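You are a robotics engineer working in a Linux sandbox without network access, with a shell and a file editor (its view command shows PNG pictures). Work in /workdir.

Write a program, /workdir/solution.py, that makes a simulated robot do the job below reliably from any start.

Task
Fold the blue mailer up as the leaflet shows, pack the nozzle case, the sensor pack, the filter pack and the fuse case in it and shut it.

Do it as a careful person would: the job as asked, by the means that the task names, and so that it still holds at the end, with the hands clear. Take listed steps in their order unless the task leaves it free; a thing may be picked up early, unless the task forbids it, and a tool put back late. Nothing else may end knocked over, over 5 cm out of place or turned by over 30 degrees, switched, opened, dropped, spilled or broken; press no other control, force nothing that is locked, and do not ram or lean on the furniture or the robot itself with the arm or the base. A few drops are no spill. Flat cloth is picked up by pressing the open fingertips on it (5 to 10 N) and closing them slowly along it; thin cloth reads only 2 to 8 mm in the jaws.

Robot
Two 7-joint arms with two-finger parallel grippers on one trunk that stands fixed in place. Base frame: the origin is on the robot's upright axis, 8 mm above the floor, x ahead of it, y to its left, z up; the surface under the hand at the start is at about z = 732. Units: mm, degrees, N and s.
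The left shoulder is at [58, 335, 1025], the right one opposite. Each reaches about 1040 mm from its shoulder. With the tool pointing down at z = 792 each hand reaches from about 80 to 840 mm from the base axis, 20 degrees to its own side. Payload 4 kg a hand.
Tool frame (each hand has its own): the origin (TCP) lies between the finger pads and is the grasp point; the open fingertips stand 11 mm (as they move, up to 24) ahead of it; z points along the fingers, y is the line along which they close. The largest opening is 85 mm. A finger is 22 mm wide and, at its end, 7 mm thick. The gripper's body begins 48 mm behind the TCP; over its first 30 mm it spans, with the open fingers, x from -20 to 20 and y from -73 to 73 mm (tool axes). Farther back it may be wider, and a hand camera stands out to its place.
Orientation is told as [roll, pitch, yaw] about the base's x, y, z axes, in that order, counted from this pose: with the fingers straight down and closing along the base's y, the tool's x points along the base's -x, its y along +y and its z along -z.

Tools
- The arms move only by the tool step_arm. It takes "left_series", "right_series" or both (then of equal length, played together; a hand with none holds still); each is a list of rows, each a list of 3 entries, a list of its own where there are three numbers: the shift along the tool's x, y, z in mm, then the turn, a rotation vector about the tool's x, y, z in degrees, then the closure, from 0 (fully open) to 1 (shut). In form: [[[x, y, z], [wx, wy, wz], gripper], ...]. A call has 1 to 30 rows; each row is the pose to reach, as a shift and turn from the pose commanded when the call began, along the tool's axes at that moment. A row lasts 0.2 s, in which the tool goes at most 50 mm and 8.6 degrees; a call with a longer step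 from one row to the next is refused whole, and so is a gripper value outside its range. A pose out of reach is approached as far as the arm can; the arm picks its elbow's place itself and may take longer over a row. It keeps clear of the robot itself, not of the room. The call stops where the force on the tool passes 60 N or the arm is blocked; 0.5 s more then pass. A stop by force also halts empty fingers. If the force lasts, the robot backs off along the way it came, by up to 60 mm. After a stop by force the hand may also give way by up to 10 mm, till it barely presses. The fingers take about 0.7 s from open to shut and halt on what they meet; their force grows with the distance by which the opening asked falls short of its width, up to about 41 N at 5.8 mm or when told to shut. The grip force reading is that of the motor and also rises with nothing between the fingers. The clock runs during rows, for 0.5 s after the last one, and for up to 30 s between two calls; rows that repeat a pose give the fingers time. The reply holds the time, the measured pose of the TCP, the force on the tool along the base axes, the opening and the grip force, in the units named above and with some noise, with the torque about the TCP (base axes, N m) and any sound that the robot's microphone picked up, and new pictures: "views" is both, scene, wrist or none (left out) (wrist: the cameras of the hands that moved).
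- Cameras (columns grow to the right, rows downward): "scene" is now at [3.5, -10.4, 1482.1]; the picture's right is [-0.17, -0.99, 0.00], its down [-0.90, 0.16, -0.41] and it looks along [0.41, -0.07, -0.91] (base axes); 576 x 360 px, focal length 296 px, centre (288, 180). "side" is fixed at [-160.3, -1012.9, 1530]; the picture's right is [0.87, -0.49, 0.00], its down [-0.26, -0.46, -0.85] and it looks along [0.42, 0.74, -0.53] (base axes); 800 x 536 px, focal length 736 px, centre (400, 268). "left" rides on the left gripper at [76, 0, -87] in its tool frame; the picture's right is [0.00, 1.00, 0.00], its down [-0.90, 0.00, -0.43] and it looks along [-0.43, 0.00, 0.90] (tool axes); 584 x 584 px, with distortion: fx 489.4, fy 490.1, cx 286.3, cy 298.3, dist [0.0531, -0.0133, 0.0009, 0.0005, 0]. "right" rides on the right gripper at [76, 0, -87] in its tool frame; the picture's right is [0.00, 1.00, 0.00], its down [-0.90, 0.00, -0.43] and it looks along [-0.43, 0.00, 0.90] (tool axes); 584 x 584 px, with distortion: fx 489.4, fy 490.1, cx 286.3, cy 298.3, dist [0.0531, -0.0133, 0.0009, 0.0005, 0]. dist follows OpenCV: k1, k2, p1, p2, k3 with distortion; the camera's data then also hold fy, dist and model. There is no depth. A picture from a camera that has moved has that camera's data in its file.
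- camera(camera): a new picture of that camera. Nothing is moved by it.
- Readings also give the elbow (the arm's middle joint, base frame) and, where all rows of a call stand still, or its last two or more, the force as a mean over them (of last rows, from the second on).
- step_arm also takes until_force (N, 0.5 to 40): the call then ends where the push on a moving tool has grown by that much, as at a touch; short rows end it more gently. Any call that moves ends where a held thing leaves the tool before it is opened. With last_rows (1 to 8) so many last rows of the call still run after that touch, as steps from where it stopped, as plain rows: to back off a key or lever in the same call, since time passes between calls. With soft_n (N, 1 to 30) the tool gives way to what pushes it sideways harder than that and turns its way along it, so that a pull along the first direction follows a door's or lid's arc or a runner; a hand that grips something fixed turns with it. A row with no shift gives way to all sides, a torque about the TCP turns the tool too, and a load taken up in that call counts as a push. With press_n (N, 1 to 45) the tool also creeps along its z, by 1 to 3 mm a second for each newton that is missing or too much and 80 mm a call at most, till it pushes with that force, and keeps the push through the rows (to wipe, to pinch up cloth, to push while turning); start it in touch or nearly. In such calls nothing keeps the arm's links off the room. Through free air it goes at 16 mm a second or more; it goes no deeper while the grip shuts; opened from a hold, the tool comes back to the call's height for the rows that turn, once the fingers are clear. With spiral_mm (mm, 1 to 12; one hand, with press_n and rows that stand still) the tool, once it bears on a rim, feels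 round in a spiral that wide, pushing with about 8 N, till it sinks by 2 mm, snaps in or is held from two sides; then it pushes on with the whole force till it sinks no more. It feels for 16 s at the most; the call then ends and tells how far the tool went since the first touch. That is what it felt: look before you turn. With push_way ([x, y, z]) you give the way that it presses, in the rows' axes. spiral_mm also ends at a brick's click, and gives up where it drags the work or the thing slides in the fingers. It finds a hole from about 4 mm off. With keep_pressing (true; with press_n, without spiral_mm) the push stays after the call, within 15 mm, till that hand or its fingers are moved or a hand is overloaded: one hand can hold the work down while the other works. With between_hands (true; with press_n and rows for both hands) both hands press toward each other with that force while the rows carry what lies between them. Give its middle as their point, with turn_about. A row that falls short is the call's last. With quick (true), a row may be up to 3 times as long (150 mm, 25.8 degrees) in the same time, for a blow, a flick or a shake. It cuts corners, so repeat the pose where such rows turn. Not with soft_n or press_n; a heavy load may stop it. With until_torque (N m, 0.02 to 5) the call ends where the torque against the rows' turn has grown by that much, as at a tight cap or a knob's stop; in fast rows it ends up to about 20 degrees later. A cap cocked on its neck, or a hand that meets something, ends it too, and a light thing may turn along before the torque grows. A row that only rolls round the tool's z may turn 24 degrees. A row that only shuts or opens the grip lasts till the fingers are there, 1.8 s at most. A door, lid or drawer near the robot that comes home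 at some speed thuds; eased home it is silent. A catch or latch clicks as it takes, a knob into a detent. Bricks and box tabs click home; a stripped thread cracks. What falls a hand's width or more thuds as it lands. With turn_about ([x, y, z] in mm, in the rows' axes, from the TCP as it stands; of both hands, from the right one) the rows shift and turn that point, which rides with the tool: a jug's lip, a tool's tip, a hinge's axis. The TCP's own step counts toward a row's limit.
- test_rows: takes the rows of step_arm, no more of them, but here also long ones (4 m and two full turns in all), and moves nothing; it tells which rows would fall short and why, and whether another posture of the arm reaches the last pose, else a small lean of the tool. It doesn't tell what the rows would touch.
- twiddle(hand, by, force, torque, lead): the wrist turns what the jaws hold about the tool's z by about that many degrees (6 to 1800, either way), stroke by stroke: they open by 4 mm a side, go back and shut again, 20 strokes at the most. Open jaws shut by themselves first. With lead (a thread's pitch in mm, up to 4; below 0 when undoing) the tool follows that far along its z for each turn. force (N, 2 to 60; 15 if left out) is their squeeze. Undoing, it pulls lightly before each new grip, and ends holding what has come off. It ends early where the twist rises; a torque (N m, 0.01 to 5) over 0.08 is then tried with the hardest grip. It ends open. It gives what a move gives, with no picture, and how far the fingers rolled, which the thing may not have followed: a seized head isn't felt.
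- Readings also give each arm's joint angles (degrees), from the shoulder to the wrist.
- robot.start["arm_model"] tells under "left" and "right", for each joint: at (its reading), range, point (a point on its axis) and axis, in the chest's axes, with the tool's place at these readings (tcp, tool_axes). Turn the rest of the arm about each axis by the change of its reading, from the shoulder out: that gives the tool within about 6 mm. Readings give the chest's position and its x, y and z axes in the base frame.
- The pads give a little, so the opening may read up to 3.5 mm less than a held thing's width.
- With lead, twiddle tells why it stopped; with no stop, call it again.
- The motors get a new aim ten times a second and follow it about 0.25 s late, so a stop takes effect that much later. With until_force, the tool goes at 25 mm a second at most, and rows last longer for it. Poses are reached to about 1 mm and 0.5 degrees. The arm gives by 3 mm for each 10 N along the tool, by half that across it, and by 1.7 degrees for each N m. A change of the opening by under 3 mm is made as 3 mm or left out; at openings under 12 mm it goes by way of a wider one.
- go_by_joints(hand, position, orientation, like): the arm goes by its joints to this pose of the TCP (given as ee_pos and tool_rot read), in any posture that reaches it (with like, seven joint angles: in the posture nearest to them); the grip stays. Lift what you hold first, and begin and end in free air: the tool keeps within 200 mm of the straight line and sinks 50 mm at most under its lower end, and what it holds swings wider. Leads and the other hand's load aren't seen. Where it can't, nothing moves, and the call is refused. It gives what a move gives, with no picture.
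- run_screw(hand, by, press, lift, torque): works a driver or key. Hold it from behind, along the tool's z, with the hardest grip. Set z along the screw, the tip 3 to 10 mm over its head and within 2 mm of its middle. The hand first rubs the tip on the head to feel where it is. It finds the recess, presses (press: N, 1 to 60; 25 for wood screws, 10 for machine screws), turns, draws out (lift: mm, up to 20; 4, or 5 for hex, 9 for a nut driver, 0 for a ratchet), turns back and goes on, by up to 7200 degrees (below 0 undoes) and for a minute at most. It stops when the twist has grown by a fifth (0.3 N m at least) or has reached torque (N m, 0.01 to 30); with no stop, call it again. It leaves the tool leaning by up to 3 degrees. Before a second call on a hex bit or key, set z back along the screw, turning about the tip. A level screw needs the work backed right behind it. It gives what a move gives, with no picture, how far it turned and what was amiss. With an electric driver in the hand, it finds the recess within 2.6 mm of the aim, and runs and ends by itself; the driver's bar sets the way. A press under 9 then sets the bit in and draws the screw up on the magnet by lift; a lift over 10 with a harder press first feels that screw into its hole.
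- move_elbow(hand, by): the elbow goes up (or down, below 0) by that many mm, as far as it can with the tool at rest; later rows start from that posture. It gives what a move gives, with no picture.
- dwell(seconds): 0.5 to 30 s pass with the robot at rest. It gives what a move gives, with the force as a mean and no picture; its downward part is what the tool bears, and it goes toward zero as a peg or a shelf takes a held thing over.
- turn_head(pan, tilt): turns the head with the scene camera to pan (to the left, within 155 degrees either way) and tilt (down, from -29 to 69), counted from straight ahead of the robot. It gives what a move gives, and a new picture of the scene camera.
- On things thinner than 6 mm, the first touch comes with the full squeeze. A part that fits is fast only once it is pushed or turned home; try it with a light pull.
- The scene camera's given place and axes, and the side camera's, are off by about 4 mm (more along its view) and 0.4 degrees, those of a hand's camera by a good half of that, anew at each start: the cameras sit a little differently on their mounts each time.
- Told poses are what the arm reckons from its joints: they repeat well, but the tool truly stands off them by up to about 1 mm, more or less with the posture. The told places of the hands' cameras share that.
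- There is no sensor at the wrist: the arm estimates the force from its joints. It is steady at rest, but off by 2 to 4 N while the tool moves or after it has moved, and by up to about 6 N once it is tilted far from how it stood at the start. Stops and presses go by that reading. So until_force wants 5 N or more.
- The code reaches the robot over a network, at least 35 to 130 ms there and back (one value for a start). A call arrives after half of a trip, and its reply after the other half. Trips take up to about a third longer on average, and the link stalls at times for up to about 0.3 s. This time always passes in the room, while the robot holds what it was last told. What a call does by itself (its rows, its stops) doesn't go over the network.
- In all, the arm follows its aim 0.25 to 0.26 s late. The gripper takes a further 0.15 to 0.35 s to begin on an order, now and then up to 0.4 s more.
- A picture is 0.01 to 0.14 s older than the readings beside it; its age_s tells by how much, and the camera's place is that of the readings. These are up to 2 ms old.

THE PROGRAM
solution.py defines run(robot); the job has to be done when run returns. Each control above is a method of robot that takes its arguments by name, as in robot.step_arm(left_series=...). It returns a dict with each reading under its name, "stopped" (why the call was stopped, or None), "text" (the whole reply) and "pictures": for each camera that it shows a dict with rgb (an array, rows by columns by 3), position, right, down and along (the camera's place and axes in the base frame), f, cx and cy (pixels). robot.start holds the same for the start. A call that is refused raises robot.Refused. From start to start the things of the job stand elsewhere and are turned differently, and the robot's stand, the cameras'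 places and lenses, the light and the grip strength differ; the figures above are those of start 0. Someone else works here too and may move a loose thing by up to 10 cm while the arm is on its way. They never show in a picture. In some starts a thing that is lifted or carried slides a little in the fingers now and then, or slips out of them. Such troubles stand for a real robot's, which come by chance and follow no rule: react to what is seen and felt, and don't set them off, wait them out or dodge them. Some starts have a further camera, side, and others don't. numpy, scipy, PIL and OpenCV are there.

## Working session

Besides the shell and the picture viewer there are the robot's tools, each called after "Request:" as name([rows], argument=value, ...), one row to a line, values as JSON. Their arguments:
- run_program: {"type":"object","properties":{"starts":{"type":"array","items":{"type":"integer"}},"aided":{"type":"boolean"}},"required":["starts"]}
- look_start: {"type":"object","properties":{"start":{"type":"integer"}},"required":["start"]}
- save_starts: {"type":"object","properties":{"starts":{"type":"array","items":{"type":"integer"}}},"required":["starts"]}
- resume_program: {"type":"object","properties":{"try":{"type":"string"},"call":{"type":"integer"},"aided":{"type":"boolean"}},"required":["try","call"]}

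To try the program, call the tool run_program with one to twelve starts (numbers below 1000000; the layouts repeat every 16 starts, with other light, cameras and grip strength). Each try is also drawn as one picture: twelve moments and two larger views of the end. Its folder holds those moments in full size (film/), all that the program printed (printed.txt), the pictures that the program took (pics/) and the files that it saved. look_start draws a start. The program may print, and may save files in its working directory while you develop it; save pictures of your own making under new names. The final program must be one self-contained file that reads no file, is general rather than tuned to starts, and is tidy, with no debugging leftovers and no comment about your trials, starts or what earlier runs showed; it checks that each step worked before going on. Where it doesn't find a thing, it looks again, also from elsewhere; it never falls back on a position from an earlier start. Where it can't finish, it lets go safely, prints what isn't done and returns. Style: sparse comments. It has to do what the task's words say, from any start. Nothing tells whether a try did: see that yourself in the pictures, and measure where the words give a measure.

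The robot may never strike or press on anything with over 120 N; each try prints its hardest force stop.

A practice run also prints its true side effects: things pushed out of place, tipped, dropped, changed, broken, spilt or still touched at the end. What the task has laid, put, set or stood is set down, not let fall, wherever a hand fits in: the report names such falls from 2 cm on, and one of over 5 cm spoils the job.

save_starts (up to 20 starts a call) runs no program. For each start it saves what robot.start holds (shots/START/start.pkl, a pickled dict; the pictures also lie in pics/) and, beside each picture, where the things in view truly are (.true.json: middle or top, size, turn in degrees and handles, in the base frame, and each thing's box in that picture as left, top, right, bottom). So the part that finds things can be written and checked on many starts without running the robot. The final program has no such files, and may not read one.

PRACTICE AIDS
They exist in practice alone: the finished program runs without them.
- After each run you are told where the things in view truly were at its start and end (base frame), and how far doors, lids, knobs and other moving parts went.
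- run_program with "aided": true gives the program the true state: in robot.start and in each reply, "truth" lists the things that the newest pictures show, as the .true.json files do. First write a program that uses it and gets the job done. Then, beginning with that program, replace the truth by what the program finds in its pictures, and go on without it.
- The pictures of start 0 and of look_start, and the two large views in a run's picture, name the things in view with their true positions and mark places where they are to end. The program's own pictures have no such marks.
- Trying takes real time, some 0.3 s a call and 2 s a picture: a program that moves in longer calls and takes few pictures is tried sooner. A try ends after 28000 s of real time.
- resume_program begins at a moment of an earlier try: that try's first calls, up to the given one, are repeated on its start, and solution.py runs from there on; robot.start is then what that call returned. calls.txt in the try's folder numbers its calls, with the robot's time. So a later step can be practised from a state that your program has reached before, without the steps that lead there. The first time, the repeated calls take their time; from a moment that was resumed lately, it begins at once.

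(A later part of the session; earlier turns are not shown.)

View /workdir/v/m1.png

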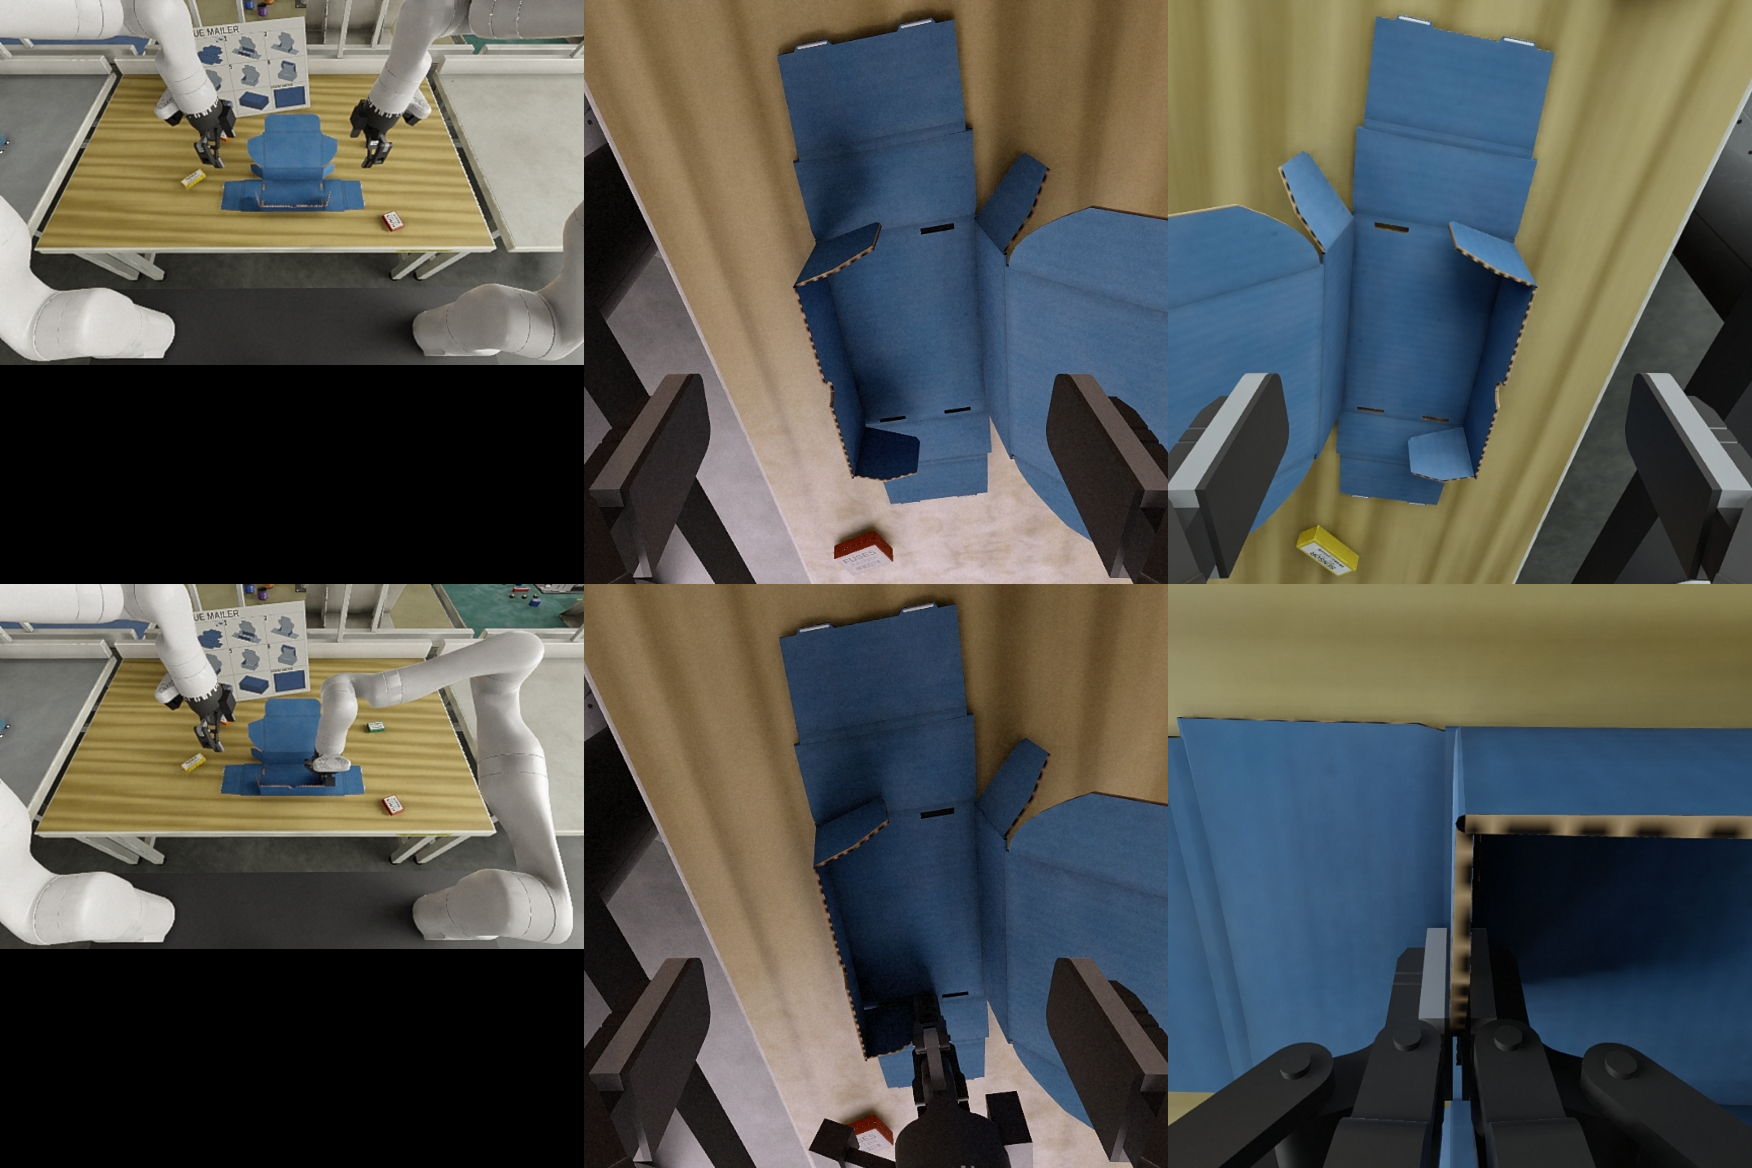

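```bash
cd /workdir && ls
```

```text
__pycache__
b.sh
c1.py
c2.py
cfg.json
clash.py
dbg.py
dev.py
e1.py
e10.py
e2.py
e3.py
e4.py
e5.py
e6.py
e7.py
e8.py
e9.py
fold.py
lg.sh
lib.py
mk.sh
model.py
mont.py
o16.py
p1_arms.py
p2_model.py
p3_vision.py
p4_job.py
p5_sides.py
p6_lid.py
p9_run.py
pics
r.py
r_lid.py
r_roll.py
runs
shots
solution.py
start0
t.py
t1.py
t2.py
tr.py
tv.py
v
vis.py
```

```bash
cd /workdir && cat p1_arms.py p2_model.py
```

```text
"""Folds the blue mailer, packs the four spares in it and shuts it."""
import itertools
from functools import partial

import cv2
import numpy as np
from scipy import ndimage
from scipy.spatial import cKDTree
from scipy.spatial.transform import Rotation

HANDS = ('left', 'right')
OTHER = {'left': 'right', 'right': 'left'}
SIDE = {'left': -1, 'right': 1}
X, Y, Z = np.eye(3)
DOWN = np.diag([-1., 1., -1.])
LOWEST_BEARING = {'left': -215, 'right': -145}
SHOULDER = np.array([58., 335.])


class Setback(Exception):
    """A step did not go as planned."""


class Unfinished(Exception):
    """A step failed at every try."""


def vec(*a):
    return np.array(a, float)


def cosd(a):
    return np.cos(np.radians(a))


def sind(a):
    return np.sin(np.radians(a))


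def wrapped(a, period=360):
    return (a + period / 2) % period - period / 2


def turn(axis, degrees=1):
    return cv2.Rodrigues(np.radians(degrees) * np.asarray(axis, float))[0]


def grip_axes(camera_bearing, lean_x=0, lean_y=0):
    """Fingers down, the camera at the given bearing, then the wrist leant towards +x and +y."""
    return turn(X, -lean_y) @ turn(Y, lean_x) @ turn(Z, camera_bearing - 180) @ DOWN


def stretch(hand, points):
    return np.linalg.norm(np.asarray(points)[..., :2] - SHOULDER * (1, -SIDE[hand]), axis=-1)


def tip_ahead(width):
    return np.sqrt(57.5 ** 2 - (width / 2 - 5.7) ** 2) - 33.2


class Pose:
    """A hand: the point between its fingertips, its axes and its opening."""

    def __init__(self, tip, R, w):
        self.tip, self.R, self.w = np.array(tip, float), R, float(w)

    @property
    def tcp(self):
        return self.tip - tip_ahead(self.w) * self.R[:, 2]

    def moved(self, shift):
        return Pose(self.tip + shift, self.R, self.w)

    def raised(self, dz):
        return self.moved(Z * dz)

    def opened(self, w):
        return Pose(self.tip, self.R, w)

    def turned(self, point, axis, degrees):
        T = turn(axis, degrees)
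        return Pose(point + T @ (self.tip - point), T @ self.R, self.w)

    def angles(self, hand):
        """The lean as a level rotation vector, and the camera's bearing within the wrist's range."""
        z = self.R[:, 2]
        lean = np.cross(-Z, z)
        lean *= np.degrees(np.arccos(np.clip(-z[2], -1, 1))) / max(np.linalg.norm(lean), 1e-9)
        x = turn(-lean) @ self.R[:, 0]
        low = LOWEST_BEARING[hand]
        return vec(lean[0], lean[1], (np.degrees(np.arctan2(x[1], x[0])) - low) % 360 + low)

    def towards(self, other, t, hand):
        a = self.angles(hand) * (1 - t) + other.angles(hand) * t
        return Pose(self.tip + (other.tip - self.tip) * t, turn([a[0], a[1], 0]) @ grip_axes(a[2]),
                    self.w + (other.w - self.w) * t)


class Frame:
    def __init__(self, origin, yaw):
        self.origin, self.yaw, self.R = np.array(origin, float), yaw, turn(Z, yaw)

    def at(self, *point):
        return self.origin + self.R @ vec(*point)

    def local(self, point):
        return self.R.T @ (point - self.origin)

    def put(self, pose):
        return Pose(self.at(*pose.tip), self.R @ pose.R, pose.w)

    def get(self, pose):
        return Pose(self.local(pose.tip), self.R.T @ pose.R, pose.w)

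    def towards(self, other, t):
        return Frame(self.origin + (other.origin - self.origin) * t, self.yaw + wrapped(other.yaw - self.yaw) * t)


class Arms:
    """Moves the hands through poses and keeps track of what they were last told."""

    def __init__(self, robot):
        self.robot, self.last, self.clicks = robot, robot.start, 0
        self.aim = {hand: self.measured(hand) for hand in HANDS}

    def measured(self, hand, w=None):
        R = Rotation.from_euler('xyz', self.last[hand + '_tool_rot'], degrees=True).as_matrix() @ DOWN
        w = np.clip(self.last[hand + '_grip_width'], 0, 85) if w is None else w
        return Pose(np.array(self.last[hand + '_ee_pos']) + tip_ahead(w) * R[:, 2], R, w)

    def load(self, hand):
        return self.last[hand + '_wrist_force'][2]

    def wait(self, seconds):
        self.last = self.robot.dwell(seconds=seconds)

    def settle(self, hand):
        """In free air a hand stands where it was told to, which tells its aim after a stop."""
        there = self.measured(hand, self.aim[hand].w)
        if np.linalg.norm(there.tip - self.aim[hand].tip) > 2.5 or np.abs(there.R - self.aim[hand].R).max() > 0.02:
            self.aim[hand] = there

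    def row(self, hand, pose):
        aim = self.aim[hand]
        return [(aim.R.T @ (pose.tcp - aim.tcp)).tolist(),
                Rotation.from_matrix(aim.R.T @ pose.R).as_rotvec(degrees=True).tolist(),
                float(np.clip(1 - pose.w / 85, 0, 1))]

    def play(self, paths):
        for i in range(0, len(next(iter(paths.values()))), 30):
            part = {hand: path[i:i + 30] for hand, path in paths.items()}
            self.last = self.robot.step_arm(**{hand + '_series': [self.row(hand, pose) for pose in path]
                                               for hand, path in part.items()})
            self.clicks += self.last['text'].count('click')
            self.aim.update({hand: path[-1] for hand, path in part.items()})
            if self.last['stopped'] or 'short by' in self.last['text']:
                self.aim.update({hand: self.measured(hand, path[-1].w) for hand, path in part.items()})
                miss = max(np.linalg.norm(self.aim[hand].tip - path[-1].tip) for hand, path in part.items())
                if self.last['stopped'] or miss > 8:
                    raise Setback(self.last['stopped'] or 'a pose is out of reach')

    def go(self, ways, speed=200):
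        """Takes one or both hands through lists of poses, in step with each other."""
        ways = {hand: [self.aim[hand]] + way for hand, way in ways.items()}
        paths = {hand: [] for hand in ways}
        for k in range(1, max(map(len, ways.values()))):
            legs = {hand: (way[min(k, len(way)) - 1], way[min(k, len(way) - 1)]) for hand, way in ways.items()}
            rows = int(np.ceil(max(max(np.linalg.norm(b.tip - a.tip) / min(36, speed * 0.2),
                                       np.linalg.norm(b.tcp - a.tcp) / 42,
                                       np.linalg.norm(b.angles(hand) - a.angles(hand)) / 7.5, 1)
                                   for hand, (a, b) in legs.items()) - 1e-6))
            for hand, (a, b) in legs.items():
                paths[hand] += [a.towards(b, (i + 1) / rows, hand) for i in range(rows)]
        self.play(paths)


# The mailer's frame: origin under the middle of its base, x along its length, y towards the lid.
CARD = 2.8
PACKS = {'nozzle case': (62, 36, 16), 'sensor pack': (72, 28, 17), 'filter pack': (56, 36, 16),
         'fuse case': (54, 42, 16)}
PACK_HUES = {'nozzle case': (22, 8), 'sensor pack': (49, 8), 'filter pack': (140, 25), 'fuse case': (0, 10)}
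LABEL_MARGIN = 6.5
# Where each pack is set down in the box, and whether it is gripped by its ends.
SPOTS = {'nozzle case': ((-41, 4), False), 'sensor pack': ((42, 4), False), 'filter pack': ((4, 26), True),
         'fuse case': ((4, -17), True)}


def both_halves(points):
    return points + [(-x, y) for x, y in points]


def blank_panels():
    """Each panel's parent, a point on its crease, the way it runs from there and its flat outline."""
    panels = {
        'base': (None, (0, 0), Y, both_halves([(98, -56.5), (98, 56.5)])),
        'front': ('base', (0, -56.5), -Y, both_halves([(95, -113.5), (95, -56.5)])),
        'back': ('base', (0, 56.5), Y, both_halves([(95, 56.5), (95, 113.5)])),
        'lid': ('back', (0, 113.5), Y, both_halves([(87, 113.5), (87, 222.8)])),
        'flap': ('lid', (0, 222.8), Y, both_halves([(83, 222.8), (83, 257), (77, 268), (66, 274)])),
    }
    for hand, side in SIDE.items():
        for part, parent, outline in (
                ('outer', 'base', [(98, -58.5), (155.6, -58.5), (155.6, 58.5), (98, 58.5)]),
                ('top', hand + ' outer', [(155.6, -54.5), (162.2, -54.5), (162.2, 54.5), (155.6, 54.5)]),
                ('inner', hand + ' top', [(162.2, -54.5), (217.8, -51), (217.8, 51), (162.2, 54.5)]),
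                ('front ear', 'front', [(95, -112.5), (123, -110.5), (148, -95), (148, -59), (95, -59)]),
                ('back ear', 'back', [(95, 59), (148, 59), (148, 95), (123, 110.5), (95, 112.5)]),
                ('wing', 'lid', [(87, 116), (94, 116.5), (103, 121), (113, 129.5), (123, 142.5), (135.2, 163.5),
                                 (135.2, 200), (87, 217.5)])):
            panels[f'{hand} {part}'] = (parent, (outline[0][0] * side, 0), X * side,
                                        [(x * side, y) for x, y in outline])
    return panels


PANELS = blank_panels()
CORNERS = {name: np.array([(x, y, z) for x, y in panel[3] for z in (0, CARD)]) for name, panel in PANELS.items()}


def mailer_frame(state):
    return Frame([state['x'], state['y'], state['z']], state['yaw'])


def panel_corners(state):
    """The corners of every panel in the base frame, for the mailer's place and crease angles."""
    frame = mailer_frame(state)
    placed = {None: (frame.R, frame.origin)}
    for name, (parent, crease, out, _) in PANELS.items():
        R, origin = placed[parent]
        pivot, bent = vec(*crease, CARD / 2), R @ turn((out[1], -out[0], 0), state[name])
        placed[name] = bent, origin + (R - bent) @ pivot
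    return [CORNERS[name] @ placed[name][0].T + placed[name][1] for name in PANELS]


class Crease:
    """A hinge through point; its panel runs along out when flat and folds towards up."""

    def __init__(self, point, out, up=Z):
        self.point, self.out, self.up = np.array(point, float), out, up

    def along(self, angle):
        return cosd(angle) * self.out + sind(angle) * self.up

    def behind(self, angle):
        return self.along(angle - 90)

    def face(self, angle, radius):
        return self.point + radius * self.along(angle) + 1.3 * self.behind(angle)

    def finger(self, corner, slope):
        """Shut fingers that rise at slope from their leading corner, with the camera behind them."""
        x, z = self.behind(slope), -self.along(slope)
        return Pose(corner + 11 * x, np.array([x, np.cross(z, x), z]).T, 0)
```

```bash
cd /workdir && cat p3_vision.py
```

```text
class Plan:
    """A level map of a part of the room; its columns run along x and its rows along y."""

    def __init__(self, low, high, step):
        self.low, self.step = np.array(low[:2], float), step
        self.grid = np.stack(np.meshgrid(np.arange(low[0], high[0], step), np.arange(low[1], high[1], step)), -1)

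    def cell(self, points):
        return (np.asarray(points)[..., :2] - self.low) / self.step

    def place(self, cell):
        return self.low + np.asarray(cell) * self.step

    def read(self, image, point):
        return sampled(image, np.round(self.cell(point))[None, None])[0, 0]

    def distances(self, mask):
        return ndimage.distance_transform_edt(~mask) * self.step if mask.any() else np.full(mask.shape, np.inf)

    def cover(self, shapes):
        return filled(self.grid.shape[:2], [self.cell(shape) for shape in shapes])


ROOM = Plan((0, -760), (1100, 760), 4)


def filled(size, shapes):
    mask = np.zeros(size, np.uint8)
    for shape in shapes:
        cv2.fillConvexPoly(mask, cv2.convexHull(np.int32(np.round(shape * 16))), 1, shift=4)
    return mask > 0


def sampled(image, pixels):
    pixels = np.float32(pixels)
    return cv2.remap(np.float32(image), pixels[..., 0], pixels[..., 1], cv2.INTER_LINEAR)


def blueness(rgb):
    logs = np.log(cv2.GaussianBlur(np.float32(rgb), (0, 0), 0.8) + 8)
    return logs[..., 2] - logs[..., 0]


def colour_cast(camera, rgb):
    """How blue grey things look: the open fingers for a hand camera, else the palest things in view."""
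    if camera in HANDS:
        return np.median(blueness(rgb)[-130:-20, np.r_[10:60, -60:-10]])
    return np.median(blueness(rgb)[rgb.min(2) >= np.percentile(rgb.min(2), 85)])


class View:
    """A picture freed of lens distortion, with its pixels sorted into card, table and neither."""

    def __init__(self, camera, picture, cast):
        self.camera, self.position = camera, np.array(picture['position'])
        self.axes = np.array([picture['right'], picture['down'], picture['along']]).T
        self.K = np.array([[picture['f'], 0, picture['cx']], [0, picture.get('fy', picture['f']), picture['cy']],
                           [0, 0, 1]])
        self.rgb = cv2.undistort(np.uint8(picture['rgb']), self.K, np.array(picture.get('dist', [0.] * 5)))
        self.tint = blueness(self.rgb) - cast
        self.card = ndimage.binary_opening(self.tint > 0.28, np.ones((2, 2)))
        self.table = (self.tint < -0.16) & (self.rgb[..., 0] > 35)
        self.vote = np.float32(self.card) - self.table
        self.edges, self.normals = self.card_edges()

    def placed(self, state):
        """The camera's place and axes, set right by what is known of its mount."""
        fix = [state.get((self.camera, i), 0) for i in range(6)]
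        return self.position + self.axes @ fix[:3], self.axes @ turn(fix[3:])

    def project(self, points, state):
        position, axes = self.placed(state)
        seen = (points - position) @ (axes @ self.K.T)
        return seen[..., :2] / np.maximum(seen[..., 2:], 20)

    def on_level(self, pixels, z, state):
        position, axes = self.placed(state)
        rays = np.c_[pixels, np.ones(len(pixels))] @ (axes @ np.linalg.inv(self.K)).T
        return (position + rays * (z - position[2]) / np.minimum(rays[:, 2:], -0.05))[:, :2]

    def laid_on(self, plan, image, z, state):
        return sampled(image, self.project(np.insert(plan.grid * 1., 2, z, axis=2), state))

    def card_edges(self):
        """Points where card borders on table, finer than a pixel, and their outward normals."""
        rows, columns = np.nonzero(self.card & ~ndimage.binary_erosion(self.card))
        slope = np.gradient(cv2.GaussianBlur(np.float32(self.card), (0, 0), 1.5))
        normals = -np.c_[slope[1][rows, columns], slope[0][rows, columns]]
        size = np.linalg.norm(normals, axis=1)
        points, normals = np.c_[columns, rows][size > 0.1][:30000], (normals[size > 0.1] / size[size > 0.1, None])[:30000]
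        if not len(points):
            return points, normals
        steps = np.arange(-2, 4.1, 0.5)
        lines = points[:, None] + steps[:, None] * normals[:, None]
        red = np.float32(self.rgb[..., 0])
        rise = np.maximum(np.diff(sampled(red - 0.4 * self.rgb[..., 2], lines)), 0) ** 2 + 1e-6
        offset = rise @ (steps[1:] - 0.25) / rise.sum(1)
        keep = sampled(self.table | (~self.card & (red > 140)), lines)[:, -2:].min(1) > 0.7
        return (points + offset[:, None] * normals)[keep], normals[keep]

    def outlines(self, state, corners=None):
        corners = corners or panel_corners(state)
        return np.split(self.project(np.vstack(corners), state), np.cumsum([len(c) for c in corners[:-1]]))

    def pair_edges(self, state, reach):
        """Pairs the card's edge points with the sides of the model's silhouette that they lie near."""
        outlines = self.outlines(state)
        pixels, inside = np.vstack(outlines), filled(self.card.shape, outlines)
        firsts = np.cumsum([0] + [len(o) for o in outlines])
        hulls = [cv2.convexHull(np.float32(o), returnPoints=False)[:, 0] + first for o, first in zip(outlines, firsts)]
        sides = np.vstack([np.c_[hull, np.roll(hull, -1)] for hull in hulls])
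        runs = pixels[sides[:, 1]] - pixels[sides[:, 0]]
        lengths = np.linalg.norm(runs, axis=1) + 1e-6
        counts = np.clip(lengths, 1, 800).astype(int)
        which = np.repeat(np.arange(len(sides)), counts)
        share = np.concatenate([(np.arange(n) + 0.5) / n for n in counts])
        points = pixels[sides[which, 0]] + share[:, None] * runs[which]
        normals = (runs[:, ::-1] * (1, -1) / lengths[:, None])[which]
        beyond = np.round(points + 2 * normals).astype(int)
        rim = ((beyond >= 0) & (beyond < self.card.shape[::-1])).all(1)
        rim[rim] = ~inside[beyond[rim, 1], beyond[rim, 0]]
        distance, nearest = cKDTree(np.c_[points, normals * reach * 1.4][rim]).query(
            np.c_[self.edges, self.normals * reach * 1.4])
        near = distance < reach
        return self.edges[near], sides[which[rim][nearest[near]]]


def edge_gaps(views, pairs, state):
    corners, gaps = np.vstack(panel_corners(state)), []
    for view, (points, sides) in zip(views, pairs):
        pixels = view.project(corners, state)
        run, off = pixels[sides[:, 1]] - pixels[sides[:, 0]], points - pixels[sides[:, 0]]
        gaps.append((off[:, 0] * run[:, 1] - off[:, 1] * run[:, 0]) / (np.linalg.norm(run, axis=1) + 1e-6))
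    return np.concatenate(gaps)


def refined(views, state, loose):
    """Fits the model's silhouette to the card's edges. loose tells how far each free figure may be off."""
    names, spread = list(loose), np.array(list(loose.values()), float)
    first = np.array([state.get(name, 0.) for name in names], float)
    values = first.copy()
    for reach in (16, 16, 10, 10, 6, 4, 3, 3):
        state = {**state, **dict(zip(names, values))}
        pairs = [view.pair_edges(state, reach if view.camera in HANDS else max(reach / 3, 2.5)) for view in views]
        gaps = edge_gaps(views, pairs, state)
        slopes = np.array([(edge_gaps(views, pairs, {**state, name: state[name] + 0.05}) - gaps) / 0.05
                           for name in names])
        weighted = slopes * 0.03 / (1 + (4 * gaps / reach) ** 2)
        doubt = np.linalg.inv(weighted @ slopes.T + np.diag(spread ** -2))
        values -= doubt @ (weighted @ gaps + (values - first) / spread ** 2)
    return {**state, **dict(zip(names, values))}, dict(zip(names, np.sqrt(np.diag(doubt))))


def support(views, state):
    corners = panel_corners(state)
    return sum(view.vote[::2, ::2][filled(view.vote[::2, ::2].shape, [o / 2 for o in view.outlines(state, corners)])].sum()
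               * (1 if view.camera in HANDS else 8) for view in views)


def best_angles(views, state, choices):
    """Tries every mix of the given crease angles; on a tie the angles believed so far win."""
    trials = [state] + [{**state, **dict(zip(choices, mix))} for mix in itertools.product(*choices.values())]
    return max(trials, key=lambda trial: support(views, trial))


def best_place(view, state, yaws):
    """Slides the model's shadow on the table, as the camera would cast it, over the picture."""
    votes, eye = view.laid_on(ROOM, view.vote, state['z'], state), view.placed(state)[0]
    patch, found = Plan((-340, -340), (340, 340), ROOM.step), []
    votes = np.pad(votes, len(patch.grid) // 2)
    for yaw in yaws:
        shadows = [eye + (c - eye) * (eye[2] - state['z']) / (eye[2] - c[:, 2:]) - vec(state['x'], state['y'], 0)
                   for c in panel_corners({**state, 'yaw': yaw})]
        _, score, _, cell = cv2.minMaxLoc(cv2.matchTemplate(votes, np.float32(patch.cover(shadows)), cv2.TM_CCORR))
        found.append((score, *ROOM.place(cell), yaw))
    return {**state, **dict(zip(('x', 'y', 'yaw'), max(found)[1:]))}


def misfit(view, state):
    """Table seen inside the model and card seen just outside it, as a share of the card seen inside."""
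    inside = filled(view.card.shape, view.outlines(state))
    outside = ndimage.distance_transform_edt(~inside)
    wrong = (view.table & ndimage.binary_erosion(inside)) | (view.card & (outside > 1) & (outside < 12))
    return (wrong.sum() + 5) / ((view.card & inside).sum() + 5)


def table_map(view, state):
    """The table's top on the room's map, and the part of it that large things such as the leaflet take up."""
    bare = view.laid_on(ROOM, view.table, state['z'], state) > 0.5
    parts, _ = ndimage.label(ndimage.binary_opening(bare, iterations=3))
    largest = parts == np.bincount(parts[parts > 0]).argmax()
    top = filled(bare.shape, [np.argwhere(largest)[:, ::-1]])
    mailer = ndimage.binary_dilation(ROOM.cover(panel_corners(state)), iterations=4)
    taken = top & ~bare & ~mailer
    return top, ndimage.binary_dilation(ndimage.binary_opening(taken, np.ones((25, 25))), iterations=6, mask=taken)


def rectangle(place, length, width, z=0):
    return np.array([place.at(i * length / 2, j * width / 2, z) for i, j in ((1, 1), (1, -1), (-1, -1), (-1, 1))])


def rectangles(view, state, image, levels, floor, height):
    """The pack-sized patches of an image above each level: their place, their sides and how square they are."""
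    zoom = 1 if view.camera in HANDS else 3
    image = cv2.resize(image, None, fx=zoom, fy=zoom)
    for level in levels:
        contours, tree = cv2.findContours(np.uint8(image > level), cv2.RETR_CCOMP, cv2.CHAIN_APPROX_SIMPLE)
        for i, contour in enumerate(contours):
            if tree[0, i, 3] < 0 and cv2.contourArea(contour) > 150:
                points = np.float32(view.on_level((cv2.convexHull(contour)[:, 0] + 0.5) / zoom - 0.5, floor + height, state))
                centre, (a, b), yaw = cv2.minAreaRect(points)
                if 35 < max(a, b) < 95 and 12 < min(a, b) < 60:
                    yield (Frame([*centre, floor], yaw + 90 * (a < b)), vec(max(a, b), min(a, b)),
                           cv2.contourArea(points) / (a * b))


def hue_error(rgb, name):
    hue, spread = PACK_HUES[name]
    return wrapped(cv2.cvtColor(np.float32(rgb)[None, None], cv2.COLOR_RGB2HSV)[0, 0, 0] - hue) / spread


def labelled_packs(view, state, floor):
    """Packs that lie label up, known by the label's size and the colour round it."""
    pale = cv2.morphologyEx(view.rgb.min(2), cv2.MORPH_CLOSE, np.ones((3, 3)))
    slack = 1 if view.camera in HANDS else 3.5
    for place, sides, squareness in rectangles(view, state, pale, np.geomspace(30, 240, 25), floor, 16):
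        label = np.linspace(place.at(0, 0, 16), rectangle(place, *sides - 4, 16), 12)
        white = np.percentile(sampled(view.rgb, view.project(label, state)), 70, axis=(0, 1)) + 1
        for name, (length, width, height) in PACKS.items():
            corners = rectangle(place, length - 3, width - 3, height + 1 - slack)
            rim = sampled(view.rgb, view.project(np.linspace(corners, np.roll(corners, 1, 0), 12), state))
            rim = rim.reshape(-1, 3) / white
            colour = np.median(rim[np.argsort(rim.min(1))[:14]], axis=0)
            errors = np.r_[(sides + LABEL_MARGIN - (length, width)) / 1.5, (1 - squareness) / 0.05] / slack
            doubt = errors @ errors + hue_error(colour, name) ** 2
            if doubt < 12 and colour.min() < 0.8 * colour.max():
                yield doubt, name, place


def find_packs(view, state, floor, region=None):
    """The place of each pack that is seen lying at this height, within a region of the room's map."""
    packs = {}
    for _, name, place in sorted(labelled_packs(view, state, floor), key=lambda found: found[0]):
        if (name not in packs and (region is None or ROOM.read(region, place.origin))
                and all(np.linalg.norm(place.origin - other.origin) > 24 for other in packs.values())):
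            packs[name] = place
    return packs
```

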